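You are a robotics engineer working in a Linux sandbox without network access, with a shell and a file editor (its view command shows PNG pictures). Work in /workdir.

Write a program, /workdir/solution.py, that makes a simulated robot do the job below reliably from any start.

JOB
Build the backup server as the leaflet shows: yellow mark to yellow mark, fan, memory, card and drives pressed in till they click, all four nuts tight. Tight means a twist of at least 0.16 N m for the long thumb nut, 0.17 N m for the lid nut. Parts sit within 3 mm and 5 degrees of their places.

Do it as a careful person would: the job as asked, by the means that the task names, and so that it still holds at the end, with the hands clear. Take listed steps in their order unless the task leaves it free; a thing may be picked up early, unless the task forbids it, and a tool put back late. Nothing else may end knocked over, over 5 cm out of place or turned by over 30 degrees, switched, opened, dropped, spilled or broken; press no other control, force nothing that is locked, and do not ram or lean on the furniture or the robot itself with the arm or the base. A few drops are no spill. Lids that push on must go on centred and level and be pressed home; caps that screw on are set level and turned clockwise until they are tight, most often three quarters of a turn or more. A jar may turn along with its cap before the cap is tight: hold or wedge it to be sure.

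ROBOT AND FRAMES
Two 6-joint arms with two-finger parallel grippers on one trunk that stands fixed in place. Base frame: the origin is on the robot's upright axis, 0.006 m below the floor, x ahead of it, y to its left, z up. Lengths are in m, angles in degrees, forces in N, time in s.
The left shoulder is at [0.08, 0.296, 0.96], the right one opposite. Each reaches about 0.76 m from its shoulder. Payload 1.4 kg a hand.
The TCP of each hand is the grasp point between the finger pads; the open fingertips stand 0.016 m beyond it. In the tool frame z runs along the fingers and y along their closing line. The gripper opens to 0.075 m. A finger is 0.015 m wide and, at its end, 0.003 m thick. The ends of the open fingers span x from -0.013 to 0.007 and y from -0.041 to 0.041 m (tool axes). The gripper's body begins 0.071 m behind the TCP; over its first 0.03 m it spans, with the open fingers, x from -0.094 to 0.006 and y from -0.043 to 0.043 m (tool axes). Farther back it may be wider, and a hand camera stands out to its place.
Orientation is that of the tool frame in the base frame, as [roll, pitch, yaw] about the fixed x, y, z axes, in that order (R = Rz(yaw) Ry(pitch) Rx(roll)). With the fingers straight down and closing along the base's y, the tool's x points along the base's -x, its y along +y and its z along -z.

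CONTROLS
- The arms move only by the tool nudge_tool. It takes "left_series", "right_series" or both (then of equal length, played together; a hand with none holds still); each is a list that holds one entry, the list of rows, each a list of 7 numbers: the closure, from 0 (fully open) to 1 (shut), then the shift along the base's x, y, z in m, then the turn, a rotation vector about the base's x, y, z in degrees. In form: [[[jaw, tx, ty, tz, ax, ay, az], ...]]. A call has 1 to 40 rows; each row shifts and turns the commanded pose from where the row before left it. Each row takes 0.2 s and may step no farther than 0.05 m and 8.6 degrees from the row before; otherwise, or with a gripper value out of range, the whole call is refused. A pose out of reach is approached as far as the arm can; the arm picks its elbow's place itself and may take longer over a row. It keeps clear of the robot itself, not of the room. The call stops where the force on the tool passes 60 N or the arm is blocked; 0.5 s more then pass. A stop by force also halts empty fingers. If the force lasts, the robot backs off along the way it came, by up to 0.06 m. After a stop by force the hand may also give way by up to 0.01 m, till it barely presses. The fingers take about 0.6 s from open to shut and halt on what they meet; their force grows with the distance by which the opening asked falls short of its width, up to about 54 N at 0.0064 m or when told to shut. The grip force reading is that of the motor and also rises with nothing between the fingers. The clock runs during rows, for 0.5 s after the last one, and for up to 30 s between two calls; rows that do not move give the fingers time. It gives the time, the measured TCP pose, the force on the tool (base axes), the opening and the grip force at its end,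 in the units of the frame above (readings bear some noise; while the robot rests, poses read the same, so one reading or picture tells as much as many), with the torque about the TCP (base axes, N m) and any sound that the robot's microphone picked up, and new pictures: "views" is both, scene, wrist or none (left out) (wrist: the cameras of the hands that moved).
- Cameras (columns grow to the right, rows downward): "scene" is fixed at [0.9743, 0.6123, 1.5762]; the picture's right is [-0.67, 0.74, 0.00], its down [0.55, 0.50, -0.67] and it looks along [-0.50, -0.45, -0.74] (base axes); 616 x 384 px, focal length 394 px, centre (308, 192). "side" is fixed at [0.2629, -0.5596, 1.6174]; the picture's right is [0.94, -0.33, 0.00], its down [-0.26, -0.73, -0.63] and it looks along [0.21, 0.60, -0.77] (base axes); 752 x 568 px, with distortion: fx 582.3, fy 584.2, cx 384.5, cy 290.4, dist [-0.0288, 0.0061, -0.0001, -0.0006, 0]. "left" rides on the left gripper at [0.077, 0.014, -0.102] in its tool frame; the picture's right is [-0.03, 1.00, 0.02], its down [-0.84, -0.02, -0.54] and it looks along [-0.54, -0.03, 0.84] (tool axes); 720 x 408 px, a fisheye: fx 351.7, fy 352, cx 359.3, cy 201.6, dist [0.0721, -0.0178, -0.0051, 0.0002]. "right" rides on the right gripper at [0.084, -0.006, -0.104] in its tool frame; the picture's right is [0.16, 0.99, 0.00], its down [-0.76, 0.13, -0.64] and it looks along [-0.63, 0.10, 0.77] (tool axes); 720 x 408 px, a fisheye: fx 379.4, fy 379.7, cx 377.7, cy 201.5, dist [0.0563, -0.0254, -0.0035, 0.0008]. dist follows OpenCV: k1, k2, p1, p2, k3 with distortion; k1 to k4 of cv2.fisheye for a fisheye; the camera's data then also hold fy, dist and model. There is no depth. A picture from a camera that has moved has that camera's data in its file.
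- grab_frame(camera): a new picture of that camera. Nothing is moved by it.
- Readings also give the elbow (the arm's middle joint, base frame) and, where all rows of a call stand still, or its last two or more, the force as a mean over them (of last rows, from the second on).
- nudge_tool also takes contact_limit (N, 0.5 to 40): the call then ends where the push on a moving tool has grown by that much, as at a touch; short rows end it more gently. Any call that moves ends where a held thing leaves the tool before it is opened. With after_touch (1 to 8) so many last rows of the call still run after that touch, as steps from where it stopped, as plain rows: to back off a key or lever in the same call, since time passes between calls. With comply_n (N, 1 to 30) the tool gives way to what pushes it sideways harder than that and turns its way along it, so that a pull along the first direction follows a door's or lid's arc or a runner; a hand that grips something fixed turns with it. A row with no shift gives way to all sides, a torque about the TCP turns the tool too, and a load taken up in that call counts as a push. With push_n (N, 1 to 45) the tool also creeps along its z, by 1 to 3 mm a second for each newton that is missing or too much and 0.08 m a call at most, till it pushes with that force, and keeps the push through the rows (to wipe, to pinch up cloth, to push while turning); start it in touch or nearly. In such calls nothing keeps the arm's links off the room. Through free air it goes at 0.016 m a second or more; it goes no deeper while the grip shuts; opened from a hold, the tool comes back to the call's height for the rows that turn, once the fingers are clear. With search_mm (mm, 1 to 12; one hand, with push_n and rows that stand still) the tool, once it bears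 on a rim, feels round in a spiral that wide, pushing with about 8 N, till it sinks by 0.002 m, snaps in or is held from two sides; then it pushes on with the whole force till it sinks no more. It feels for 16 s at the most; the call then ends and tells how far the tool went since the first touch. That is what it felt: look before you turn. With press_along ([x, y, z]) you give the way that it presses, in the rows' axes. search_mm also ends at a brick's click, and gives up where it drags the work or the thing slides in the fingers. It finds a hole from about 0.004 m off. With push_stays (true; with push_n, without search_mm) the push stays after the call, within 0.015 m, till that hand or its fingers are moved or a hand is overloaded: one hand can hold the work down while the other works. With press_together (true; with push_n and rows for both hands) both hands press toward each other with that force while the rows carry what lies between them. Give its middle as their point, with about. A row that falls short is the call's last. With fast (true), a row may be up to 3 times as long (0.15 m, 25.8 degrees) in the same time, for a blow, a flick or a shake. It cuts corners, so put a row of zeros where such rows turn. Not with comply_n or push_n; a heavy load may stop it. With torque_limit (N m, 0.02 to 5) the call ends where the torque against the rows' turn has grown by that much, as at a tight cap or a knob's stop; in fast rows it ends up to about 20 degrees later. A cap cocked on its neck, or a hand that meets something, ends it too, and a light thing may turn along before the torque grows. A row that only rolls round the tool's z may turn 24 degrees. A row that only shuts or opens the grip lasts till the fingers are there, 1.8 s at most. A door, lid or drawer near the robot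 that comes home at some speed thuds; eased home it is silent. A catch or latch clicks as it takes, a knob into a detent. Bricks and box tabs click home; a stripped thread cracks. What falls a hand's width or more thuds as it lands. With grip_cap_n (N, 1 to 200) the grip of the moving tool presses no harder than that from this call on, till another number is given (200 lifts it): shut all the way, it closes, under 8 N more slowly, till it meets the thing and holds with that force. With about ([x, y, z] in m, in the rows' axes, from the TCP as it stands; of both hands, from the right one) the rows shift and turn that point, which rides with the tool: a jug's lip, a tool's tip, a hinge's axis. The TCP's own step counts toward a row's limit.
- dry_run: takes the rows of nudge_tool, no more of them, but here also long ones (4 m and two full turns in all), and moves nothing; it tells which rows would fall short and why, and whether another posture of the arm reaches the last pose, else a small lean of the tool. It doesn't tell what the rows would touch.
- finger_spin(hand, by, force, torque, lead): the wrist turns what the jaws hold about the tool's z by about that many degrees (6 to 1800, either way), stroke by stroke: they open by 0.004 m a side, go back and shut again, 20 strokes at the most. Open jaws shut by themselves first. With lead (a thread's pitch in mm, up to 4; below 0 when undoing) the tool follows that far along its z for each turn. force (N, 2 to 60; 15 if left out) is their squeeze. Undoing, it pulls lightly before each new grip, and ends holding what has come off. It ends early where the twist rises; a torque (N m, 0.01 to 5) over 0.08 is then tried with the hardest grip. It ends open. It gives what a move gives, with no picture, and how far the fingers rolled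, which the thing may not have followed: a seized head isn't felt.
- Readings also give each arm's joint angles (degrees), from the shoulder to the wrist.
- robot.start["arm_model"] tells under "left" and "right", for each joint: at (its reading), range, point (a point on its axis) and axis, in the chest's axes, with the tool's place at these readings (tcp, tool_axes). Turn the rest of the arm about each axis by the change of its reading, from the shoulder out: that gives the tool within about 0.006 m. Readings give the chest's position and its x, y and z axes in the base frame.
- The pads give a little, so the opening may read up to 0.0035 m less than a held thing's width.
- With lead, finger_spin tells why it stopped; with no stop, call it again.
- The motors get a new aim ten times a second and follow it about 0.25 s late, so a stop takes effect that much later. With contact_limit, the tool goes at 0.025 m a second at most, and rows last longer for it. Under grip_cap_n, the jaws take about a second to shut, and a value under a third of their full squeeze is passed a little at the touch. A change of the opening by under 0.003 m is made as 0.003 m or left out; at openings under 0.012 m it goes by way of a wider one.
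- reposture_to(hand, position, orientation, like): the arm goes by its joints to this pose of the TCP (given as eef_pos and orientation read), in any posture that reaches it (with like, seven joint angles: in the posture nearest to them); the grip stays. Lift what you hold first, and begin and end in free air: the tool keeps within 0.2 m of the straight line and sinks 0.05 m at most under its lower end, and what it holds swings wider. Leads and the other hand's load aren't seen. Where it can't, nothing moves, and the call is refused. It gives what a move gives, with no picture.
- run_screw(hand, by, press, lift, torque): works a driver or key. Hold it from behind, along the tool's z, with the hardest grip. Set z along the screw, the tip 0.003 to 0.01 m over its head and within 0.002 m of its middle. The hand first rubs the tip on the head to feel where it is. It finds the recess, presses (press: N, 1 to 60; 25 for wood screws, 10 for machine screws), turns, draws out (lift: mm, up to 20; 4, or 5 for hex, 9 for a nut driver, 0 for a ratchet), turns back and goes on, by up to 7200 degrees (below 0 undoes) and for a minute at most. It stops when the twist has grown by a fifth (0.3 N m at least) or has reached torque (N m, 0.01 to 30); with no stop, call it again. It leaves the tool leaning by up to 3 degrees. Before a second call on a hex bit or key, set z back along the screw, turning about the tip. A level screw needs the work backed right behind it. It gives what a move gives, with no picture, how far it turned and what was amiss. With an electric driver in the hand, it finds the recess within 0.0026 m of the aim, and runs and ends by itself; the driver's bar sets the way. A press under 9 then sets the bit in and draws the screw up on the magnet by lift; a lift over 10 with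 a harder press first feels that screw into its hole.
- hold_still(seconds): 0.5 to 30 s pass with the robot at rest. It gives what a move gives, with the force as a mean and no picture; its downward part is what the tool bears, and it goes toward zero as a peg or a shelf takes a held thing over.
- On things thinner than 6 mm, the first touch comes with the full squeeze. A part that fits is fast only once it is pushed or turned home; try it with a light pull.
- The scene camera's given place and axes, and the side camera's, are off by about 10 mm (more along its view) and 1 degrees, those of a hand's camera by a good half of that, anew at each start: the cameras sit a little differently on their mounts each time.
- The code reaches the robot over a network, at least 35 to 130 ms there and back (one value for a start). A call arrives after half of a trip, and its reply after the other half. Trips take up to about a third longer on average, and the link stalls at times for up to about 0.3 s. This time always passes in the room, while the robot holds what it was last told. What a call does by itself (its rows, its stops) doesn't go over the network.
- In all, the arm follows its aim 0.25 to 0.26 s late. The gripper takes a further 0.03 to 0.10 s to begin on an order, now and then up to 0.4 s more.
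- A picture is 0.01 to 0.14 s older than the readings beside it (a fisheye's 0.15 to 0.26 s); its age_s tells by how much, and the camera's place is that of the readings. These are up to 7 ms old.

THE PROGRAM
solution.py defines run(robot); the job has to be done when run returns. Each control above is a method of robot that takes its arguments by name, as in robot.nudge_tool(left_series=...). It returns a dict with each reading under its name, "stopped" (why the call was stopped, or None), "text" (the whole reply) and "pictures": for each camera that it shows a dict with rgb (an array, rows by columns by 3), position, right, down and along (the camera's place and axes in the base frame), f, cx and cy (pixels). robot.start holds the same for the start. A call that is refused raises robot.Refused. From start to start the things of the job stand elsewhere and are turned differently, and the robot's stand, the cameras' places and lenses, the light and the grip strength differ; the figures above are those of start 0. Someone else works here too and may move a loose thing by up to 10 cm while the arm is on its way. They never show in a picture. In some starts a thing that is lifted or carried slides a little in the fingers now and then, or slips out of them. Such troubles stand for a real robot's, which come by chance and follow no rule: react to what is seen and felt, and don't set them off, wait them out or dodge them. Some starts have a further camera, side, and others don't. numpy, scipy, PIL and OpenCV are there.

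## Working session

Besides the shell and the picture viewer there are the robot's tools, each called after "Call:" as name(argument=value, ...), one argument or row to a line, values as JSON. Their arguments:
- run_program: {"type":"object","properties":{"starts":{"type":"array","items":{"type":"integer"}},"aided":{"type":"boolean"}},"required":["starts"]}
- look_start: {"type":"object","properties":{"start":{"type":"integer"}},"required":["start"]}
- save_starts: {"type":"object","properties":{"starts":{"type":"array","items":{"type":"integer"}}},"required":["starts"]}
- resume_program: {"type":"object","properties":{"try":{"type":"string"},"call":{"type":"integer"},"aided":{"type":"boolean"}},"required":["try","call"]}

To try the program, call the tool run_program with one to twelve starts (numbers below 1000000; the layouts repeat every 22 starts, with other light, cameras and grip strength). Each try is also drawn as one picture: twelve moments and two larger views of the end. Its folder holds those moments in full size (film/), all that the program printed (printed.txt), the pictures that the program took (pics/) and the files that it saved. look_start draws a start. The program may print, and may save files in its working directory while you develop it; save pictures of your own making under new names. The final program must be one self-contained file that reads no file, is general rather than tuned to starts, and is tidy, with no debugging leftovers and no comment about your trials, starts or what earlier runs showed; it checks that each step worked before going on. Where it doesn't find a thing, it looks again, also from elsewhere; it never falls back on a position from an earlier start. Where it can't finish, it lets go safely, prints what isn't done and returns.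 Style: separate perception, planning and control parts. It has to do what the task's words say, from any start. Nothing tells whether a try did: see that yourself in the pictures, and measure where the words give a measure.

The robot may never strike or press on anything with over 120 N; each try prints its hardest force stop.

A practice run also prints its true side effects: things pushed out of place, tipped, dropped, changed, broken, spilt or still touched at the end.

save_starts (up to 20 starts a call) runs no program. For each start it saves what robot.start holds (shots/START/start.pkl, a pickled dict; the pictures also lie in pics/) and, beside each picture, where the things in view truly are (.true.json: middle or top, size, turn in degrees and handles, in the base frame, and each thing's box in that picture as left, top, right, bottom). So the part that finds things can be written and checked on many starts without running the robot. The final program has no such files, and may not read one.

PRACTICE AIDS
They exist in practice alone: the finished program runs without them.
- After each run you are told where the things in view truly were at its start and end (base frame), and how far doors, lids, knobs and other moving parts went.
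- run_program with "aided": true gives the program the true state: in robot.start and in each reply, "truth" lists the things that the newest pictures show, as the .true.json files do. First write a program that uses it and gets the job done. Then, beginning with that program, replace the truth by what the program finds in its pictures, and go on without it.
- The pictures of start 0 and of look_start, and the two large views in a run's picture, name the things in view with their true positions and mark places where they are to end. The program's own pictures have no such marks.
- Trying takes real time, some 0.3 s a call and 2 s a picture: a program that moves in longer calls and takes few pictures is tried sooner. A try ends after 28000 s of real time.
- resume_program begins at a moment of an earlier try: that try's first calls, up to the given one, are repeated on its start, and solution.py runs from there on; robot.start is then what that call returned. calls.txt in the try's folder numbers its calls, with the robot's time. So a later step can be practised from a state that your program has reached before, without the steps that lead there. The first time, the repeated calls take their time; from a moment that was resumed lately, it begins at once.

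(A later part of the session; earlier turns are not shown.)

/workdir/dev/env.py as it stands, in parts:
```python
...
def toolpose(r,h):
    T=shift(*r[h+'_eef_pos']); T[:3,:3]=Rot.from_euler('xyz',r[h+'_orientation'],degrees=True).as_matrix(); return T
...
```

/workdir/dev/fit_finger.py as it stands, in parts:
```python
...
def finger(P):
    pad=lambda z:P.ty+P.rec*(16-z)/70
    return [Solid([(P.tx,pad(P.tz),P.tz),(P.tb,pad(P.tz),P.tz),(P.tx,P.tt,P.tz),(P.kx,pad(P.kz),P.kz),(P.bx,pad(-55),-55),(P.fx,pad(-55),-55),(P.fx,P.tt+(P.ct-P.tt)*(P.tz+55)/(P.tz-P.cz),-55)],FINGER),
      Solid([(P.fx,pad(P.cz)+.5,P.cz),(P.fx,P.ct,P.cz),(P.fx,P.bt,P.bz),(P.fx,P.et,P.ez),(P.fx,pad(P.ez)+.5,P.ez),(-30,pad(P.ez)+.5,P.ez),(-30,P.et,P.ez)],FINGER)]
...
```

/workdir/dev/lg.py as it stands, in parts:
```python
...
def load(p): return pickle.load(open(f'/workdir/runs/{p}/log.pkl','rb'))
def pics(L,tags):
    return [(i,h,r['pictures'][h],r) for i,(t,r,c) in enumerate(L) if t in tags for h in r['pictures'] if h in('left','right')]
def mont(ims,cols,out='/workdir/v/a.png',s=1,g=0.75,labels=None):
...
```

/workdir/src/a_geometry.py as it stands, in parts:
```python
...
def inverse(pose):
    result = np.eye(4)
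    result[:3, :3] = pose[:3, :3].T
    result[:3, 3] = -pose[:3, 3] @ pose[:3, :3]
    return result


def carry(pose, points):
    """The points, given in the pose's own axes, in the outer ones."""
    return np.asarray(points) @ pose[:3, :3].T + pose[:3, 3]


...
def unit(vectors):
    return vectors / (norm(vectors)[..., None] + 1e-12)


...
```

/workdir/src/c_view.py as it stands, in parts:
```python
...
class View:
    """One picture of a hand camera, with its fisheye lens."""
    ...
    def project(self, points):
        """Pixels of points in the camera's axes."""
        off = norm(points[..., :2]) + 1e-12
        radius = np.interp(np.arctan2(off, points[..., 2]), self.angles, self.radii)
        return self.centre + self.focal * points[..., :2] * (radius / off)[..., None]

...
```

```bash
cd /workdir; cat src/*.py; cat dev/xbase.py dev/env.py dev/lg.py dev/tr.py
```

```text
"""Builds the backup server with two arms, guided by the hand cameras."""

import itertools
from collections import namedtuple

import cv2
import numpy as np
from scipy.spatial import ConvexHull

# =============================================================================
# Geometry: poses are 4 x 4 matrices, lengths are in m, angles in degrees
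# =============================================================================

MM = 0.001
X, Y, Z = np.eye(3)


def shift(x=0.0, y=0.0, z=0.0):
    pose = np.eye(4)
    pose[:3, 3] = x, y, z
    return pose


def turn(axis, degrees):
    pose = np.eye(4)
    pose[:3, :3] = cv2.Rodrigues(np.radians(degrees) * np.asarray(axis, float))[0]
    return pose


def inverse(pose):
    result = np.eye(4)
    result[:3, :3] = pose[:3, :3].T
    result[:3, 3] = -pose[:3, 3] @ pose[:3, :3]
    return result


def carry(pose, points):
    """The points, given in the pose's own axes, in the outer ones."""
    return np.asarray(points) @ pose[:3, :3].T + pose[:3, 3]


def stepped(pose, step):
    """The pose shifted and turned about its own origin by a 6-vector (m, rad; outer axes)."""
    result = pose.copy()
    result[:3, :3] = cv2.Rodrigues(np.array(step[3:6], float))[0] @ pose[:3, :3]
    result[:3, 3] += step[:3]
    return result


def step_between(start, end):
    """The 6-vector that `stepped` needs to get from one pose to the other."""
    m = end[:3, :3] @ start[:3, :3].T
    spin = 0.5 * np.array([m[2, 1] - m[1, 2], m[0, 2] - m[2, 0], m[1, 0] - m[0, 1]])
    if np.trace(m) < 2.99999:
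        spin = cv2.Rodrigues(m)[0][:, 0]
    return np.concatenate([end[:3, 3] - start[:3, 3], spin])


def turned_about(pose, point, axis, degrees):
    return shift(*point) @ turn(axis, degrees) @ shift(*-np.asarray(point)) @ pose


def norm(vectors):
    return np.sqrt(np.square(vectors).sum(-1))


def unit(vectors):
    return vectors / (norm(vectors)[..., None] + 1e-12)


def heading(vector):
    return np.degrees(np.arctan2(vector[1], vector[0]))


def angle_between(a, b):
    return np.degrees(np.arccos(np.clip(unit(a) @ unit(b), -1, 1)))


def wrapped(degrees):
    return (degrees + 180.0) % 360.0 - 180.0


class Solid:
    """A convex body of one colour, given by its corners in mm. A plain one shows no edges."""

    def __init__(self, corners, colour, plain=False):
        self.corners = np.array(corners, float) * MM
        self.colour = colour
        self.plain = plain
        hull = ConvexHull(self.corners)
        self.planes = hull.equations[np.unique(hull.equations.round(7), axis=0, return_index=True)[1]]
        self.edges = []
        for face, others in enumerate(hull.neighbors):
            for opposite, other in enumerate(others):
                normals = hull.equations[[face, other], :3]
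                if face < other and normals[0] @ normals[1] < 0.99999:
                    ends = np.sort(np.delete(hull.simplices[face], opposite))
                    self.edges.append((ends, normals))


def box(xs, ys, zs, colour, plain=False):
    """A box between the given bounds; a single number stands for that far to both sides."""
    bounds = [(-b, b) if np.isscalar(b) else b for b in (xs, ys, zs)]
    return Solid(list(itertools.product(*bounds)), colour, plain)


def prism(outline, zs, colour, plain=False):
    return Solid([(x, y, z) for z in zs for x, y in outline], colour, plain)


def cylinder(x, y, radius, zs, colour, plain=False):
    angles = np.linspace(0, 2 * np.pi, 20 if radius > 5 else 12, endpoint=False)
    return prism(list(zip(x + radius * np.cos(angles), y + radius * np.sin(angles))), zs, colour, plain)


class Model:
    """A rigid set of solids, with points strung along its edges."""

    def __init__(self, solids, spacing=2.0):
        self.solids = solids
        self.low = np.array([s.corners.min(0) for s in solids], np.float32)
        self.high = np.array([s.corners.max(0) for s in solids], np.float32)
        self.middle = (self.low.min(0) + self.high.max(0)) / 2
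        self.radius = max(norm(s.corners - self.middle).max() for s in solids)
        self.colours = np.array([s.colour for s in solids])
        most = max(len(s.planes) for s in solids)
        self.planes = np.array([np.resize(s.planes, (most, 4)) for s in solids], np.float32)
        rows = []
        for index, solid in enumerate(solids):
            for ends, normals in [] if solid.plain else solid.edges:
                a, b = solid.corners[ends]
                count = int(norm(b - a) / (spacing * MM) + 0.8)
                rows += [(a + (b - a) * (k + 0.5) / count, unit(b - a), normals, index) for k in range(count)]
        self.points, self.tangents, self.normals, self.owners = map(np.array, zip(*rows))

    def cast(self, origin, rays):
        """How far each ray runs to the first solid it meets (inf: none), and which that is."""
        depth, which = np.full(len(rays), np.inf), np.zeros(len(rays), int)
        to_middle = self.middle - origin
        near = np.flatnonzero(to_middle @ to_middle - np.maximum(rays @ to_middle, 0) ** 2 < self.radius ** 2)
        origin, rays = origin.astype(np.float32), rays[near].astype(np.float32)
        slowness = 1 / (rays + np.float32(1e-12))
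        enter, leave = np.float32(0), np.float32(np.inf)
        for axis in range(3):
            a = slowness[:, axis, None] * (self.low[:, axis] - origin[axis])
            b = slowness[:, axis, None] * (self.high[:, axis] - origin[axis])
            enter, leave = np.maximum(enter, np.minimum(a, b)), np.minimum(leave, np.maximum(a, b))
        ray, solid = np.nonzero(enter <= leave)
        closing = np.einsum('npk,nk->np', self.planes[solid, :, :3], rays[ray]) + np.float32(1e-12)
        reach = -(self.planes[:, :, :3] @ origin + self.planes[:, :, 3])[solid] / closing
        enter = np.where(closing < 0, reach, 0).max(1)
        hits = np.flatnonzero(enter <= np.where(closing > 0, reach, np.inf).min(1))
        hits = hits[np.argsort(-enter[hits])]
        depth[near[ray[hits]]], which[near[ray[hits]]] = enter[hits], solid[hits]
        return depth, which


BLACK, GREEN, YELLOW, GOLD, BRASS, STEEL, WHITE, RED, BLUE, PURPLE, GREY, FINGER, WOOD, TABLE, ROOM = range(15)

# =============================================================================
# Perception: pictures, and models fitted to their edges
# =============================================================================

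class View:
    """One picture of a hand camera, with its fisheye lens."""

    def __init__(self, picture):
        self.rgb = picture['rgb']
        self.size = np.array(self.rgb.shape[1::-1])
        self.focal = np.array([picture['f'], picture.get('fy', picture['f'])])
        self.centre = np.array([picture['cx'], picture['cy']]) - 0.5
        self.angles = np.linspace(0, 1.45, 600)
        terms = sum(k * self.angles ** (2 * n + 2) for n, k in enumerate(picture['dist'][:4]))
        self.radii = np.maximum.accumulate(self.angles * (1 + terms))

    def project(self, points):
        """Pixels of points in the camera's axes."""
        off = norm(points[..., :2]) + 1e-12
        radius = np.interp(np.arctan2(off, points[..., 2]), self.angles, self.radii)
        return self.centre + self.focal * points[..., :2] * (radius / off)[..., None]

    def rays(self, pixels):
        """Unit rays of pixels in the camera's axes."""
        flat = (pixels - self.centre) / self.focal
        radius = norm(flat) + 1e-12
        angle = np.interp(radius, self.radii, self.angles)
        return np.concatenate([flat * (np.sin(angle) / radius)[..., None], np.cos(angle)[..., None]], -1)

    def inside(self, pixels, margin=2):
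        return ((pixels > margin) & (pixels < self.size - 1 - margin)).all(-1) & (norm(pixels - self.centre) < 350)


def sample(image, pixels):
    """The image's values at pixels (rows by columns by 2), interpolated."""
    return cv2.remap(image, pixels.astype(np.float32), None, cv2.INTER_LINEAR, borderMode=cv2.BORDER_REPLICATE)


Body = namedtuple('Body', 'model pose scale')


def cast(bodies, camera, rays):
    """Depth, colour, body and solid that each ray (camera's axes) meets first."""
    depth, colour = np.full(len(rays), np.inf), np.full(len(rays), ROOM)
    owner, solid = np.full(len(rays), -1), np.zeros(len(rays), int)
    for index, body in enumerate(bodies):
        eye = inverse(body.pose) @ camera
        reach, which = body.model.cast(eye[:3, 3] / body.scale, rays @ eye[:3, :3].T)
        first = reach * body.scale < depth
        depth[first], colour[first] = reach[first] * body.scale, body.model.colours[which[first]]
        owner[first], solid[first] = index, which[first]
    return depth, colour, owner, solid
import numpy as np, pickle, time, os, sys
from scipy.spatial.transform import Rotation as Rot
np.set_printoptions(precision=4,suppress=True,linewidth=200)
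def Rz(d): return Rot.from_euler('z',d,degrees=True).as_matrix()
def Ry(d): return Rot.from_euler('y',d,degrees=True).as_matrix()
def Rx(d): return Rot.from_euler('x',d,degrees=True).as_matrix()
DOWN=np.diag([-1.,1,-1])
class X:
    def __init__(s,robot):
        s.r=robot; s.last=robot.start; s.log=[]; s.rec('start',robot.start)
        s.cmd={h:s.pose(h) for h in('left','right')}
    def rec(s,tag,rep):
        if 'left_eef_pos' in rep: s.last=rep
        s.log.append((tag,rep,{h:(c[0].copy(),c[1].copy()) for h,c in getattr(s,'cmd',{}).items()}))
        return rep
    def save(s): pickle.dump(s.log,open('log.pkl','wb'))
    def pose(s,h):
        return np.array(s.last[h+'_eef_pos']),Rot.from_euler('xyz',s.last[h+'_orientation'],degrees=True).as_matrix()
    def go(s,h,p,R,jaw=0.,tag='',step=0.04,still=1,frm='cmd',**kw):
        p0,R0=s.cmd[h] if frm=='cmd' else s.pose(h)
        dp=np.array(p)-p0; dr=Rot.from_matrix(R@R0.T).as_rotvec(degrees=True)
        n=int(max(1,np.ceil(np.linalg.norm(dp)/step),np.ceil(np.linalg.norm(dr)/8)))
        rows=[[jaw]+list(map(float,dp/n))+list(map(float,dr/n))]*n+[[jaw,0,0,0,0,0,0]]*still
        t=time.time()
        rep=s.r.nudge_tool(**{h+'_series':[rows]},**kw)
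        s.cmd[h]=(np.array(p,float),R)
        s.rec(tag,rep)
        pm,Rm=s.pose(h)
        say(len(s.log)-1,tag,h,'t',rep['t'],'err mm',np.round((pm-p)*1000,1),'deg',np.round(Rot.from_matrix(Rm@R.T).as_rotvec(degrees=True),1),'F',rep[h+'_ft_force'],'q',rep[h+'_joint angles'],'w',rep[h+'_grip_width'],rep['stopped'],'real %.1f'%(time.time()-t))
        return rep
SG={'left':-1.,'right':1.}
L1=0.264; L2=np.hypot(0.245,0.06); BEND=np.degrees(np.arctan2(0.06,0.245)); L3=0.074; TOOL=np.array([0.044,0,0.1662])
def fk(h,q):
    q=[q[0],q[1],q[3],q[4],q[5],q[6]] if len(q)==7 else q
    s=SG[h]; A=Rz(s*q[0]); p=np.array([0.06,-0.3*s,0.9598])+A@[0.02,0,0]
    p=p+A@Ry(q[1])@[0,0,L1]+A@Ry(q[1]+q[2]-BEND)@[0,0,L2]
    W=A@Ry(q[1]+q[2]+q[3]-180); p=p+W@[0,0,-L3]
    R=W@Rx(-s*(q[4]-90))@Rz(-s*q[5])@DOWN
    return p+R@TOOL,R
LO=np.array([-148,-88,BEND+3,-88,2,-118.]); HI=np.array([173,118,175,88,178,118.])
def ik(h,p,R):
    s=SG[h]; w=np.array(p)-R@TOOL-[0.06,-0.3*s,0.9598]
    psi=np.degrees(np.arctan2(w[1],w[0])); M=Rz(-psi)@R@DOWN
    ph,d,e=Rot.from_matrix(M).as_euler('YXZ',degrees=True)
    v=np.array([np.hypot(w[0],w[1])-0.02,0,w[2]])+Ry(ph)@[0,0,L3]
    D=np.linalg.norm(v); c=(D*D-L1*L1-L2*L2)/(2*L1*L2)
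    if abs(c)>1: return None
    b=np.arccos(c); a=np.degrees(np.arctan2(v[0],v[2])-np.arctan2(L2*np.sin(b),L1+L2*np.cos(b))); b=np.degrees(b)+BEND
    q=np.array([s*psi,a,b,ph+180-a-b,90-s*d,-s*e])
    return q if np.all(q>=LO) and np.all(q<=HI) else None
def camtool(x,h):
    p=x.r.start['pictures'][h]; Rt=Rot.from_euler('xyz',x.r.start[h+'_orientation'],degrees=True).as_matrix()
    return Rt.T@(p['position']-x.r.start[h+'_eef_pos']),Rt.T@np.array([p['right'],p['down'],p['along']]).T
def viewpose(x,h,target,dist,roll,tilt,side=0,up=12):
    cp,cR=camtool(x,h); az=np.degrees(np.arctan2(target[1]+0.3*SG[h],target[0]-0.06))
    R=Rz(az)@Ry(-tilt)@Rx(side)@Rz(roll)@DOWN
    d=cR@np.array([0,-np.sin(np.radians(up)),np.cos(np.radians(up))])
    return np.array(target)-R@(cp+dist*d),R
def lowest(p,R):
    P=np.array([[0,.041,.016],[0,-.041,.016],[-.094,.043,-.071],[-.094,-.043,-.071],[.105,.02,-.085],[.105,-.02,-.085]])
    return (p+P@R.T)[:,2].min()
def thing(x,n,k=0): return [t for t in x.r.start['truth'] if t['name']==n][k]
def orbit(x,h,target,zmin,views,tag,jaw=0.):
    for v in views:
        for dist in np.arange(0.12,0.4,0.01):
            p,R=viewpose(x,h,target,dist,*v)
            if lowest(p,R)>zmin: break
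        if ik(h,p,R) is None: say('skip',tag,v); continue
        x.go(h,p,R,jaw=jaw,tag=tag,views='wrist',frm='m',still=2)
def say(*a):
    with open('say.txt','a') as f: print(*a,file=f)
import sys,glob; sys.path.insert(0,'/workdir/dev')
from lg import *
for _f in sorted(glob.glob('/workdir/src/*.py')): exec(compile(open(_f).read(),_f,'exec'))
from scipy.optimize import least_squares
from scipy.spatial.transform import Rotation as Rot
np.set_printoptions(precision=2,suppress=True,linewidth=200)
def campose(p):
    T=np.eye(4); M=np.array([p['right'],p['down'],p['along']]).T; u,_,vt=np.linalg.svd(M); T[:3,:3]=u@vt; T[:3,3]=p['position']; return T
def toolpose(r,h):
    T=shift(*r[h+'_eef_pos']); T[:3,:3]=Rot.from_euler('xyz',r[h+'_orientation'],degrees=True).as_matrix(); return T
def rect(v,Tc,xs,ys,z,k=3.4,grid=10):
    gx,gy=np.meshgrid(np.arange(xs[0],xs[1],1/k),np.arange(ys[1],ys[0],-1/k))
    im=sample(v.rgb,v.project(carry(inverse(Tc),np.stack([gx,gy,gx*0+z],-1)*MM)))
    for x in range(-200,201,grid):
        for y in range(-200,201,grid): cv2.circle(im,(round((x-xs[0])*k),round((ys[1]-y)*k)),2 if x%(5*grid)==0 and y%(5*grid)==0 else 1,(255,0,255),-1)
    return im
def sb(a,b):
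    s=step_between(a,b); return np.r_[s[:3]*1000,np.degrees(s[3:])]
import pickle,numpy as np,cv2
def load(p): return pickle.load(open(f'/workdir/runs/{p}/log.pkl','rb'))
def pics(L,tags):
    return [(i,h,r['pictures'][h],r) for i,(t,r,c) in enumerate(L) if t in tags for h in r['pictures'] if h in('left','right')]
def mont(ims,cols,out='/workdir/v/a.png',s=1,g=0.75,labels=None):
    ims=[cv2.resize(i,None,fx=s,fy=s,interpolation=cv2.INTER_CUBIC if s>1 else cv2.INTER_AREA) for i in ims]
    ims=[(255*(i/255.)**g).astype(np.uint8) for i in ims]
    if labels:
        for i,l in zip(ims,labels): cv2.putText(i,str(l),(3,14),0,0.5,(255,255,0),1)
    h=max(i.shape[0] for i in ims); w=max(i.shape[1] for i in ims); rows=(len(ims)+cols-1)//cols
    o=np.zeros((rows*h,cols*w,3),np.uint8)
    for k,i in enumerate(ims): o[k//cols*h:k//cols*h+i.shape[0],k%cols*w:k%cols*w+i.shape[1]]=i
    cv2.imwrite(out,o[...,::-1])
import json,glob
def truth(s):
    out=[]
    for f in glob.glob(f'/workdir/shots/{s}/pics/000_*.true.json'):
        for t in json.load(open(f))['things']:
            if not any(o['name']==t['name'] and o['centre']==t['centre'] for o in out): out.append(t)
    return out
```

```bash
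cd /workdir; cat dev/ba.py dev/sect.py dev/fit_finger.py dev/fit_finger2.py dev/fit_frame.py dev/kin.py
```

```text
from env import *
import env
PAL=np.array([[30,30,32],[15,75,40],[170,150,25],[130,105,35],[100,75,20],[130,130,135],[165,165,160],[115,15,10],[15,35,90],[70,45,130],[95,100,110],[70,70,72],[110,80,45],[60,80,100],[0,0,0]],float)
def edges(view,cam,bodies,R,creases=False,minamp=2.5):
    b=bodies[0]; m=b.model; T=inverse(cam)@b.pose; eye=inverse(T)[:3,3]/b.scale
    facing=np.einsum('nfk,nk->nf',m.normals,eye-m.points)>0
    sil=facing[:,0]!=facing[:,1]; cr=facing.all(1)&((m.normals[:,0]*m.normals[:,1]).sum(1)<.75)&creases
    idx=np.flatnonzero(sil|cr); P=carry(T,m.points[idx]*b.scale); px=view.project(P); ok=view.inside(px,5); idx,P,px=idx[ok],P[ok],px[ok]
    if len(idx)==0: return None
    n=unit(np.cross(P,m.tangents[idx]@T[:3,:3].T)); n*=np.sign((n*(m.normals[idx].sum(1)@T[:3,:3].T)).sum(1))[:,None]
    r=unit(P); f=view.focal[0]
    d,c,o,s=cast(bodies,cam,np.vstack([unit(r-n*1.2/f),unit(r+n*1.2/f),unit(r+n*2.5/f),unit(r-n*2.5/f)])); N=len(idx)
    ci,co=c[:N],c[N:2*N]
    ok=(o[:N]==0)&(s[:N]==m.owners[idx])&((ci!=co)|cr[idx])&(d[N:2*N]>norm(P)-0.008)&(c[2*N:3*N]==co)&(c[3*N:]==ci)
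    idx,P,px,n,r,ci,co=[a[ok] for a in(idx,P,px,n,r,ci,co)]
    if len(idx)==0: return None
    t=unit(view.project(r+np.cross(n,r)/f)-px); a=t[:,::-1]*[1,-1]; a*=np.sign((a*(view.project(r+n/f)-px)).sum(1))[:,None]
    S=np.arange(-R-2,R+3.); 
    if not hasattr(view,'im'): view.im=cv2.GaussianBlur(view.rgb.astype(np.float32),(0,0),0.6)
    prof=sum(sample(view.im,px[:,None]+a[:,None]*S[None,:,None]+k*t[:,None]) for k in(-1.5,0,1.5))/3
    g=(prof[:,2:]-prof[:,:-2])/2
    W=np.array([[.577,.577,.577],[1.4,-1.4,0],[.8,.8,-1.6]]); g=g@W.T
    e=unit((PAL[co]-PAL[ci])@W.T); known=(co!=ROOM)&(co!=ci)&(ci!=STEEL)&(co!=STEEL)&(ci!=FINGER)
    mag=norm(g); cosv=(g*e[:,None]).sum(-1)/(mag+1e-6)
    peak=(mag[:,1:-1]>=mag[:,2:])&(mag[:,1:-1]>mag[:,:-2])&(mag[:,1:-1]>minamp)&((cosv[:,1:-1]>0.3)|~known[:,None])
    sc=peak*np.sqrt(mag[:,1:-1])*np.exp(-.5*(S[2:-2]/(0.7*R))**2); k=sc.argmax(1); i=np.arange(len(k)); found=sc[i,k]>0
    m0,m1,m2=mag[i,k],mag[i,k+1],mag[i,k+2]; off=S[2:-2][k]+np.clip(.5*(m0-m2)/(m0-2*m1+m2-1e-9),-.5,.5)
    q=px+a*off[:,None]; rq=view.rays(q); nq=unit(n-rq*(n*rq).sum(1)[:,None])
    return dict(idx=idx[found],n=nq[found]*f,px=px,q=q[found],found=found,off=off[found],ci=ci[found],co=co[found],amp=m1[found],dl=(g[i,k+1,0]/(m1+1e-6))[found])
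class Light:
    def __init__(s,corners,colour,plain=False): s.corners=np.array(corners,float)*MM
def pointfn(build,P):
    m=Model(build(P)); A=[];B=[];Tt=[]; base=0
    for so in m.solids:
        for ends,_ in ([] if so.plain else so.edges):
            a,b=so.corners[ends]; c=int(norm(b-a)/(2*MM)+.8)
            for k in range(c): A.append(base+ends[0]);B.append(base+ends[1]);Tt.append((k+.5)/c)
        base+=len(so.corners)
    A,B,Tt=np.array(A),np.array(B),np.array(Tt)[:,None]
    def pts(P):
        keep=env.Solid; env.Solid=Light; g=build.__globals__; k2=g.get('Solid'); g['Solid']=Light
        try: C=np.vstack([s.corners for s in build(P)])
        finally: env.Solid=keep; g['Solid']=k2
        return C[A]*(1-Tt)+C[B]*Tt
    return m,pts
class Par(dict):
    __getattr__=dict.__getitem__
    def show(s): return ', '.join(f'{k}={v:.2f}' for k,v in s.items())
def overlay(view,cam,bodies,k=2,roi=None,g=0.6,only=None):
    im=cv2.resize((255*(view.rgb/255.)**g).astype(np.uint8),None,fx=k,fy=k,interpolation=cv2.INTER_CUBIC); allp=[]
    for b in bodies[:only]:
        m=b.model; T=inverse(cam)@b.pose; eye=inverse(T)[:3,3]/b.scale; fa=np.einsum('nfk,nk->nf',m.normals,eye-m.points)>0
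        sel=(fa[:,0]!=fa[:,1])|(fa.all(1)&((m.normals[:,0]*m.normals[:,1]).sum(1)<.75)); P=carry(T,m.points[sel]*b.scale)
        P=P[cast(bodies,cam,unit(P))[0]>norm(P)-.0007]; p=view.project(P); p=p[view.inside(p)]; allp.append(p)
        for u,v in (p+.5)*k-.5: im[round(v),round(u)]=(255,0,255) if k<3 else (0,255,255); 
        if k>=3:
            for u,v in (p+.5)*k-.5: cv2.circle(im,(round(u),round(v)),1,(255,0,255),-1)
    if roi is not None and len(allp[0]):
        c=((allp[0].min(0)+allp[0].max(0))/2*k).astype(int); h=np.array(roi)//2; c=np.clip(c,h,np.array(im.shape[1::-1])-h)
        im=im[c[1]-h[1]:c[1]+h[1],c[0]-h[0]:c[0]+h[0]].copy()
    return im
def adjust(build,P,free,groups,Rs,prior=(0.02,0.1),psig=3.,creases=False,verbose=True,sscale=0):
    """groups: list of dict(cam, items=[(view, pose, scale, others)]); adjusts each group's cam and the params."""
    P0=Par(P)
    for g in groups: g['cam0']=g['cam'].copy()
    for R in Rs:
        m,pts=pointfn(build,P); D=np.array([(pts(Par(P,**{k:P[k]+.1}))-m.points)/.1 for k in free]).reshape(len(free),-1,3) if free else np.zeros((0,len(m.points),3))
        for g in groups: g['E']=[edges(v,g['cam'],[Body(m,pose,sc)]+(oth(g['cam']) if callable(oth) else oth),R,creases) for v,pose,sc,oth in g['items']]
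        dp=np.zeros(len(free))
        for it in range(6):
            sig=max(0.5,R*0.5*0.7**it); Hs=np.eye(len(free))/psig**2; bs=-(np.array([P[k]-P0[k] for k in free])+dp)/psig**2; keep=[]
            for g in groups:
                Js=[];Jp=[];rs=[]
                for (v,pose,sc,_),E in zip(g['items'],g['E']):
                    if E is None or len(E['idx'])==0: continue
                    W=carry(pose,sc*(m.points[E['idx']]+np.tensordot(dp,D[:,E['idx']],1)))-g['cam'][:3,3]; n=E['n']@g['cam'][:3,:3].T/norm(W)[:,None]
                    rs.append((n*W).sum(1)); Js.append(-np.c_[n,np.cross(W,n)]); Jp.append(np.einsum('pnk,nk->np',D[:,E['idx']],n@pose[:3,:3])*sc)
                if not rs: g['q']=(0,0,0); continue
                r,J,K=np.concatenate(rs),np.vstack(Js),np.vstack(Jp); w=1/(1+(r/sig)**2)**2/max(1,sig)**2*g.get('w',1)
                pw=np.repeat(1/np.array(prior)**2,3); H=J.T@(J*w[:,None])+np.diag(pw); b=-J.T@(w*r)-pw*step_between(g['cam0'],g['cam']); C=J.T@(K*w[:,None]); Hi=np.linalg.inv(H)
                Hs+=K.T@(K*w[:,None])-C.T@Hi@C; bs+=-K.T@(w*r)-C.T@Hi@b; keep.append((g,Hi,b,C)); g['cov']=Hi
                tot=sum(len(E['px']) for E in g['E'] if E); g['q']=(tot,round(float((abs(r)<1).sum()/tot),2),round(float(np.median(abs(r))),2))
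            d=np.linalg.solve(Hs,bs) if free else dp; dp=dp+d
            for g,Hi,b,C in keep: g['cam']=stepped(g['cam'],Hi@(b-C@d))
        for k,d in zip(free,dp): P[k]+=d
    if verbose:
        print('inliers',' '.join('%.2f'%g['q'][1] for g in groups)); 
        if free: sd=np.sqrt(np.diag(np.linalg.inv(Hs))); print(', '.join(f'{k}={P[k]:.2f}'+('' if s<0.3 else f'(±{s:.1f})') for k,s in zip(free,sd)))
def multistart(build,P,g,n,sig,Rs,prior=(0.02,0.1),good=0.7,about=None):
    rng=np.random.default_rng(0); best=None; c0=g['cam']
    gs=[dict(g,cam=stepped(c0,np.r_[rng.normal(0,sig,3)*(k>0),0,0,0])) for k in range(n)]
    adjust(build,P,[],gs[:1],Rs,prior,verbose=False)
    if gs[0]['q'][1]<good: adjust(build,P,[],gs[1:],Rs,prior,verbose=False)
    else: gs=gs[:1]
    g.update(max(gs,key=lambda a:a['q'][1]*a['q'][0]**.3))
from ba import *
def section(views,plane,xs,ys,k=10,grid=2,gain=1.0):
    gx,gy=np.meshgrid(np.arange(xs[0],xs[1],1/k),np.arange(ys[1],ys[0],-1/k)); W=carry(plane,np.stack([gx,gy,gx*0],-1)*MM); acc=[]
    for v,cam,occ in views:
        Pc=carry(inverse(cam),W); px=v.project(Pc); c=Pc[::len(gx)//3,::gx.shape[1]//3].reshape(-1,3)
        if not v.inside(px).all() or (occ and np.isfinite(cast(occ,cam,unit(c))[0]).any()): continue
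        im=cv2.remap(v.rgb,px.astype(np.float32),None,cv2.INTER_CUBIC).astype(float); acc.append(im/im.mean())
    im=np.mean(acc,0) if acc else np.ones(gx.shape+(3,)); lo,hi=np.percentile(im,[.5,99.7]); im=(255*np.clip((im-lo*.8)/(hi-lo*.8+1e-6),0,1)**.7).astype(np.uint8)
    for x in range(-200,201,grid):
        for y in range(-200,201,grid):
            if xs[0]<=x<=xs[1] and ys[0]<=y<=ys[1]:
                big=x%(5*grid)==0 and y%(5*grid)==0; p=(round((x-xs[0])*k),round((ys[1]-y)*k)); cv2.circle(im,p,2 if big else 0,(255,0,255),-1)
                if big and (x-xs[0]<5*grid): cv2.putText(im,str(y),(0,p[1]+4),0,.35,(0,255,255),1)
                if big and (y-ys[0]<5*grid): cv2.putText(im,str(x),(p[0]-8,im.shape[0]-3),0,.35,(0,255,255),1)
    return im
from ba import *
P=Par(fx=6.5,tx=5.5,tz=16,tb=2,tt=1.5,ty=0,cz=-9,ct=6,bz=-53,bt=22.5,ez=-61,et=22.7,rec=2.8,kx=-8,kz=11,bx=-62,bump=0.)
def finger(P):
    pad=lambda z:P.ty+P.rec*(16-z)/70
    return [Solid([(P.tx,pad(P.tz),P.tz),(P.tb,pad(P.tz),P.tz),(P.tx,P.tt,P.tz),(P.kx,pad(P.kz),P.kz),(P.bx,pad(-55),-55),(P.fx,pad(-55),-55),(P.fx,P.tt+(P.ct-P.tt)*(P.tz+55)/(P.tz-P.cz),-55)],FINGER),
      Solid([(P.fx,pad(P.cz)+.5,P.cz),(P.fx,P.ct,P.cz),(P.fx,P.bt,P.bz),(P.fx,P.et,P.ez),(P.fx,pad(P.ez)+.5,P.ez),(-30,pad(P.ez)+.5,P.ez),(-30,P.et,P.ez)],FINGER)]
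MIR=np.diag([1.,-1,1,1])
RACK=Model([box((-14,6.5),(-35,23),(-80,-63),FINGER)]); BODY=Model([box((-94,6),43,(-100,-70),FINGER)])
def hand_bodies(h,w,m):
    a=shift(y=w/2); b=MIR@a
    return [Body(m,a,1),Body(m,b,1),Body(RACK,a if h=='left' else b,1),Body(BODY,np.eye(4),1)]
if __name__=='__main__':
    G=[]; m=Model(finger(P))
    for s in(12,34,56):
        L=load(f'004_start{s}')
        for h in('left','right'):
            r=L[0][1]; items=[]
            for i,hh,p,rep in pics(L,['jaw','leaf','rack','lid','heat sink']):
                if hh==h and (L[i][0]=='jaw' or i%4==0):
                    B=hand_bodies(h,rep[h+'_grip_width'],m); v=View(p)
                    items+=[(v,B[0].pose,1,B[1:]),(v,B[1].pose,1,[B[0]]+B[2:])]
            G.append(dict(cam=inverse(toolpose(r,h))@campose(r['pictures'][h]),items=items,name=(s,h))); G[-1]['nom']=G[-1]['cam']
    adjust(finger,P,[],G,[30,20,12,8],prior=(.005,.01))
    free=[k for k in P if k not in('fx','tz','bump')]
    adjust(finger,P,free,G,[12,8,8,5,3,3],prior=(.005,.01),psig=10)
    for g in G: print(g['name'],sb(g['nom'],g['cam']),np.sqrt(np.diag(g['cov']))*np.repeat([1000,57.3],3),g['q'])
    m=Model(finger(P)); pickle.dump((dict(P),{g['name']:g['cam'] for g in G}),open('/workdir/dev/finger.pkl','wb'))
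    ims=[]
    for g,k in((G[2],0),(G[5],4)):
        v,pose,_,_=g['items'][k]; ims.append(overlay(v,g['cam'],hand_bodies(g['name'][1],2*pose[1,3],m),k=2)[280:,150:1350])
    mont(ims,1,g=1)
from fit_finger import *
Pd,C=pickle.load(open('finger.pkl','rb')); P.update(Pd)
G=[]; m=Model(finger(P))
for s in(12,34,56):
    L=load(f'004_start{s}')
    for h in('left','right'):
        r=L[0][1]; items=[]
        for i,hh,p,rep in pics(L,['jaw','leaf','rack','lid','heat sink']):
            if hh==h and (L[i][0]=='jaw' or i%4==0):
                B=hand_bodies(h,rep[h+'_grip_width'],m); v=View(p)
                items+=[(v,B[0].pose,1,B[1:]),(v,B[1].pose,1,[B[0]]+B[2:])]
        G.append(dict(cam=inverse(toolpose(r,h))@campose(r['pictures'][h]),items=items,name=(s,h))); G[-1]['nom']=G[-1]['cam']
for s in range(24):
    if s==12: continue
    r=pickle.load(open(f'../shots/{s}/start.pkl','rb'))
    for h in('left','right'):
        B=hand_bodies(h,r[h+'_grip_width'],m); v=View(r['pictures'][h])
        G.append(dict(cam=inverse(toolpose(r,h))@campose(r['pictures'][h]),items=[(v,B[0].pose,1,B[1:]),(v,B[1].pose,1,[B[0]]+B[2:])],name=(s,h))); G[-1]['nom']=G[-1]['cam']
for g in G: multistart(finger,P,g,12,.004,[30,20,12,6,3],prior=(.005,.01))
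G=[g for g in G if g['q'][1]>.65]
adjust(finger,P,[k for k in P if k not in('fx','tz','bump')],G,[4,3,3],prior=(.01,.03),psig=10)
E=np.array([sb(g['nom'],g['cam']) for g in G]); print(len(G),E.mean(0),E.std(0))
Ec=np.array([np.r_[e[:3]@g['nom'][:3,:3],e[3:]@g['nom'][:3,:3]] for e,g in zip(E-E.mean(0),G)]); print(Ec.std(0),abs(Ec).max(0))
pickle.dump((dict(P),{g['name']:g['cam'] for g in G}),open('/workdir/dev/finger.pkl','wb'))
from ba import *
import fit_finger as ff
Pd,MOUNT=pickle.load(open('/workdir/dev/finger.pkl','rb')); FM=Model(ff.finger(Par(Pd)))
def hands(s,h,w): return lambda cam:[Body(b.model,cam@inverse(MOUNT[s,h])@b.pose,1) for b in ff.hand_bodies(h,w,FM)]
P=Par(pz=5,px=130,py=98,bx0=-110,bx1=60,by=76,bz=10,bz0=8,sx=-13,g=17,gz=12,so=22.5,si=19.5,sz=15,st=44,sr=2.5,stz=31,cx=56,cy=35,cr=4,cz=14,my=61,ml=69,mw=3.5,mz=16,me=76,mew=4,mez=18,kx=-98,kl=22,kw=4,kz=18,ke=29,kew=5.5,kez=20,tx=-50,ty=-37,tl=14,d1=80,d2=110,dw=7.5,di=5,dy0=44,dy1=51,dy2=54,dz=32,dfz=10,qx=120,qy=88,qr=5,qz=96,qsr=2.5,ql=110,qs=103)
def frame(P):
    S=[box(P.px,P.py,(0,P.pz),BLACK),box((P.bx0,P.bx1),P.by,(P.bz0,P.bz),GREEN),box((P.sx-P.so,P.sx+P.so),P.so,(P.bz,P.gz-.1),BLACK),box((P.sx-P.g,P.sx+P.g),P.g,(P.gz-.1,P.gz),GOLD),
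       prism([(P.tx,P.ty),(P.tx+P.tl,P.ty),(P.tx,P.ty+P.tl)],(P.bz,P.bz+.1),YELLOW),
       box((P.kx-P.kw,P.kx+P.kw),P.kl,(P.bz,P.kz),BLACK),box((P.kx-P.kew,P.kx+P.kew),(-P.ke,-P.kl),(P.bz,P.kez),YELLOW),box((P.kx-P.kew,P.kx+P.kew),(P.kl,P.ke),(P.bz,P.kez),BLACK)]
    for a in(1,-1):
        S+=[box((P.sx-P.so,P.sx+P.so),(a*P.si,a*P.so),(P.gz-.1,P.sz),BLACK),box((P.sx+a*P.si,P.sx+a*P.so),P.si,(P.gz-.1,P.sz),BLACK),cylinder(P.sx+a*P.st,0,P.sr,(P.bz,P.stz),STEEL),
            box((P.sx-P.ml,P.sx+P.ml),(a*P.my-P.mw,a*P.my+P.mw),(P.bz,P.mz),BLACK)]
        for b in(1,-1):
            S+=[cylinder(P.sx+a*P.cx,b*P.cy,P.cr,(P.bz,P.cz),STEEL),box((P.sx+b*P.ml,P.sx+b*P.me),(a*P.my-P.mew,a*P.my+P.mew),(P.bz,P.mez),BLACK if b>0 else YELLOW),
                cylinder(a*P.qx,b*P.qy,min(P.qr,5),(P.pz,P.qz),BRASS),cylinder(a*P.qx,b*P.qy,P.qsr,(P.qz,P.ql if a==b else P.qs),STEEL)]
    for d in(P.d1,P.d2):
        S.append(box((d-P.dw,d+P.dw),P.dy2,(P.pz,P.dfz),BLACK))
        for a in(1,-1):
            S.append(box((d-P.dw,d+P.dw),(a*P.dy1,a*P.dy2),(P.dfz,P.dz),BLACK))
            S+=[box((d+b*P.di,d+b*P.dw),(a*P.dy0,a*P.dy1),(P.dfz,P.dz),BLACK) for b in(1,-1)]
    return S
F=shift(.427,.16,.7365)@turn(Z,169); SC=1.004
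if __name__=='__main__':
    P.qr=4.8
    G=[]
    for s in(34,12,56):
        L=load(f'004_start{s}')
        for i,h,p,r in pics(L,['frame','framec']):
            G.append(dict(cam=toolpose(r,h)@MOUNT[s,h],items=[(View(p),F,SC,hands(s,h,.075))],name=(s,i,h)))
        for g in G:
            if g['name'][0]==s: multistart(frame,P,g,6,.008,[30,20,12,6,4],good=.35 if s==34 else .6)
        GG=[g for g in G if g['q'][1]>.3]
        adjust(frame,P,[k for k in P if k not in('px',)],GG,[6,4,3,3])
    for g in G: multistart(frame,P,g,10,.01,[20,12,6,4,3],good=.6)
    adjust(frame,P,[k for k in P if k not in('px',)],G,[3,3])
    pickle.dump((dict(P),{g['name']:(g['cam'],g['q']) for g in G}),open('frame.pkl','wb'))
    m=Model(frame(P)); ims=[]
    for g in G:
        if g['name'] in[(34,22,'left'),(34,2,'left'),(34,11,'left')]:
            v=g['items'][0][0]; ims.append(overlay(v,g['cam'],[Body(m,F,SC)]+hands(34,'left',.075)(g['cam']),k=3,only=1,roi=(1600,620)))
    mont(ims,1,g=1)
from ba import *
import xbase as xb
_,C=pickle.load(open('/workdir/dev/frame.pkl','rb')); _,MOUNT=pickle.load(open('finger.pkl','rb'))
def chain(h,q):
    s=xb.SG[h]; T=shift(.06,-.3*s,.9598); out=[]
    for pre,ax,a in((np.eye(4),Z*s,q[0]),(shift(.02),Y,q[1]),(shift(z=xb.L1),Y,q[2]-xb.BEND),(shift(z=xb.L2),Y,q[3]+xb.BEND-180),(shift(z=-xb.L3),-s*X,q[4]-90),(np.eye(4),-s*Z,q[5])):
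        T=T@pre; out.append((T[:3,3],T[:3,:3]@ax)); T=T@turn(ax,a)
    return T@turn(Y,180)@shift(*xb.TOOL),out
def grav(h,q):
    T,J=chain(h,q); o=[j[0] for j in J]
    ms=[(1,1.0,(o[1]+o[2])/2),(2,1.0,(o[2]+o[3])/2),(3,.4,(o[3]+o[4])/2),(4,.35,carry(T,[-.044,0,-.14])),(5,.6,carry(T,[-.035,0,-.085]))]
    return np.array([sum(m*9.81*np.cross(c-p,-Z)@a for k,m,c in ms if k>=j) for j,(p,a) in enumerate(J)])
if __name__=='__main__':
  for s in(12,34,56):
    L=load(f'004_start{s}'); D=[]
    for i,h,p,r in pics(L,['frame','framec']):
        T=toolpose(r,h); q=xb.ik(h,T[:3,3],T[:3,:3]); Tp=toolpose(L[i-1][1],h); qp=xb.ik(h,Tp[:3,3],Tp[:3,:3]); D.append((q,grav(h,q),C[s,i,h][0],np.sign(q-qp)))
    for name,fl,bl,mv in(('off',0,0,0),('flex',1,0,0),('flex+gravsign',1,1,0),('flex+dir',1,0,1)):
        def res(x,full=True):
            W=stepped(shift(.427,.16,.75),np.r_[x[30:33]*MM,0,0,np.radians(x[33])])@shift(-.427,-.16,-.75); M=stepped(MOUNT[s,h],np.r_[x[24:27]*MM,np.radians(x[27:30])]); o=[]
            for q,g,c,d in D:
                c=c.copy(); c[:3,3]=(c[:3,3]-[.427,.16,.74])*(1+x[34]/100)+[.427,.16,.74]
                o.append(sb(chain(h,q+x[:6]+fl*x[6:12]*g+bl*x[12:18]*np.tanh(g/.02)+mv*x[18:24]*d)[0]@M@shift(z=.2),W@c@shift(z=.2)))
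            o=np.array(o)
            return np.r_[(o*[1,1,1,4,4,4]).ravel(),x[:24]/10,x[24:27]/3,x[27:30],x[30:35]*2] if full else o
        r=least_squares(res,np.zeros(35)); o=res(r.x,False); print(s,name,'rms',o.std(0))
        if fl: print('   off',r.x[:6],'flex',r.x[6:12],'bl',r.x[12:18]+r.x[18:24],'mount',r.x[24:30],'W',r.x[30:])
```

View /workdir/start0/pics/000_side.png

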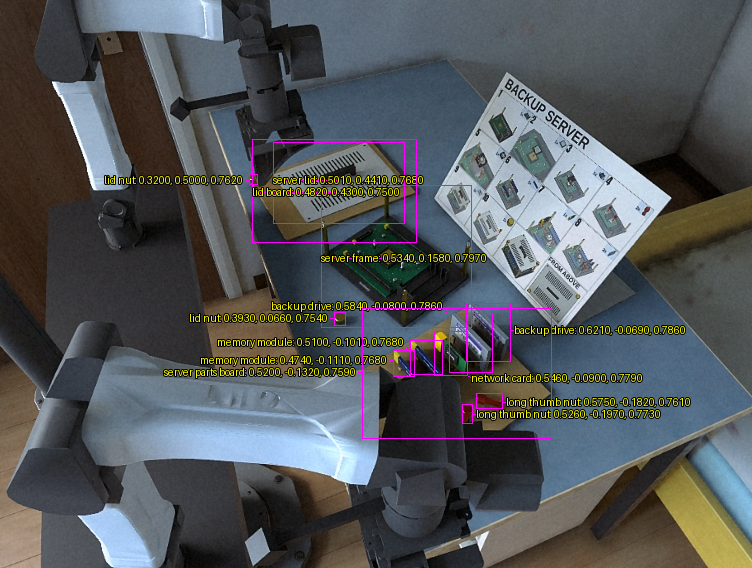

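```bash
cd /workdir/dev; cat > /tmp/a.py <<'E'
import sys; sys.path.insert(0,'/workdir/dev')
from env import *
for s in (12,34,56):
    L=load(f'004_start{s}')
    P=pics(L,['rack','processor','heat sink','processor fan'])
    print(s,[(i,L[i][0]) for i,h,p,r in P] if s==12 else '', np.mean([cv2.Laplacian(cv2.GaussianBlur(p['rgb'],(0,0),.8),cv2.CV_32F).std() for i,h,p,r in P]))
for t in L[0][1]['truth']: print(t['name'],t['centre'],t['size'],t['yaw'],t['tilt'],t.get('foot_top_z'))
L=load('004_start56')
P=pics(L,['rack','processor','heat sink','processor fan'])
mont([p['rgb'] for i,h,p,r in P][::2],4,s=.6,labels=[i for i,h,p,r in P][::2])
E
rm -f ../v/a.png; python /tmp/a.py
```

```text
12 [(58, 'rack'), (59, 'rack'), (60, 'rack'), (61, 'rack'), (62, 'rack'), (63, 'rack'), (64, 'rack'), (65, 'rack'), (66, 'rack'), (68, 'processor'), (69, 'processor'), (70, 'processor'), (71, 'processor'), (72, 'processor'), (73, 'processor'), (74, 'heat sink'), (75, 'heat sink'), (76, 'heat sink'), (77, 'heat sink'), (78, 'heat sink'), (79, 'heat sink'), (80, 'processor fan'), (81, 'processor fan'), (82, 'processor fan'), (83, 'processor fan'), (84, 'processor fan'), (85, 'processor fan')] 4.7082677
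34  4.2655506
56  4.5286803
server frame [0.427, 0.16, 0.792] [0.261, 0.197, 0.11] 169.0 0 [0.736, 0.847]
processor [0.317, -0.071, 0.755] [0.038, 0.038, 0.005] 160.0 0 [0.752, 0.757]
heat sink [0.302, -0.233, 0.757] [0.108, 0.056, 0.025] 69.0 0 [0.744, 0.77]
server lid [0.482, 0.429, 0.76] [0.261, 0.197, 0.03] 164.0 0 [0.745, 0.775]
long thumb nut [0.404, -0.216, 0.766] [0.018, 0.018, 0.042] -107.0 0 [0.744, 0.787]
long thumb nut [0.479, -0.204, 0.766] [0.018, 0.018, 0.042] -121.0 0 [0.744, 0.787]
processor fan [0.406, -0.255, 0.752] [0.05, 0.05, 0.015] 156.0 0 [0.744, 0.759]
memory module [0.389, -0.108, 0.761] [0.134, 0.007, 0.033] -80.0 4 [0.744, 0.778]
memory module [0.429, -0.102, 0.761] [0.134, 0.007, 0.033] -80.0 4 [0.744, 0.778]
network card [0.469, -0.094, 0.772] [0.014, 0.08, 0.055] -170.0 1 [0.744, 0.8]
backup drive [0.511, -0.088, 0.78] [0.01, 0.1, 0.07] 10.0 0 [0.744, 0.815]
backup drive [0.553, -0.08, 0.78] [0.01, 0.1, 0.07] 10.0 0 [0.744, 0.815]
lid nut [0.307, 0.558, 0.747] [0.022, 0.022, 0.017] 74.0 85 [0.732, 0.762]
lid nut [0.264, 0.159, 0.745] [0.022, 0.022, 0.017] 80.0 0 [0.736, 0.753]
lid board [0.459, 0.436, 0.741] [0.208, 0.324, 0.009] -106.0 0 [0.736, 0.745]
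server parts board [0.436, -0.136, 0.75] [0.241, 0.301, 0.028] -80.0 0 [0.736, 0.765]
```

View /workdir/v/a.png

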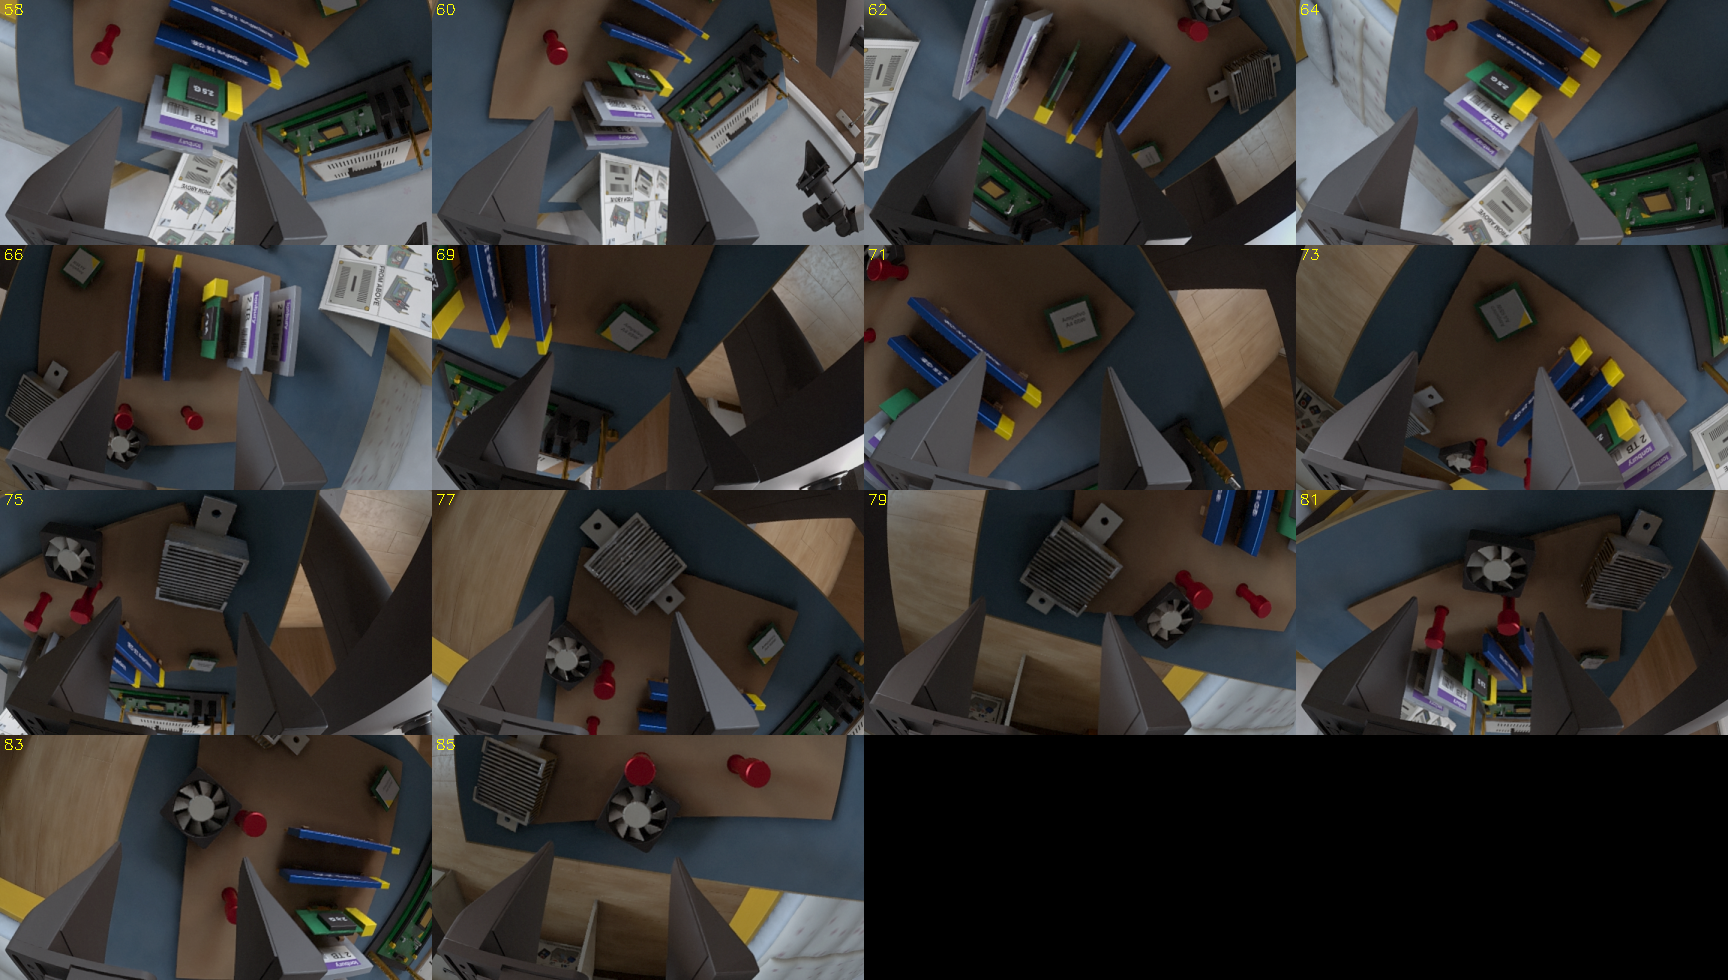

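```bash
cd /workdir/dev; cat > zoom.py <<'E'
from env import *
_,MOUNT=pickle.load(open('/workdir/dev/finger.pkl','rb'))
def zoom(s,name,k,idx,half,px=420,L=None):
    L=L or load(f'004_start{s}'); t=[t for t in L[0][1]['truth'] if t['name']==name][k]; ims=[]
    for i in idx:
        r=L[i][1]; h=[h for h in r['pictures'] if h in('left','right')][0]; v=View(r['pictures'][h]); cam=toolpose(r,h)@MOUNT[s,h]
        c=np.array(t['centre']); d=unit(c-cam[:3,3]); a=unit(np.cross(d,Z)); b=np.cross(d,a)
        g=np.linspace(-half,half,px)*MM; W=c+g[None,:,None]*a+g[:,None,None]*b
        im=cv2.remap(v.rgb,v.project(carry(inverse(cam),W)).astype(np.float32),None,cv2.INTER_CUBIC).astype(float)
        ims.append(np.clip(im*255/max(60,np.percentile(im,99.5)),0,255).astype(np.uint8))
    return ims
E
cat > /tmp/a.py <<'E'
import sys; sys.path.insert(0,'/workdir/dev')
from zoom import *
I=[74,75,76,77,78,79,81,85]
mont(zoom(12,'heat sink',0,I,70),4,labels=I,g=.8)
E
rm -f ../v/a.png; python /tmp/a.py
```

```text
(no output)
```

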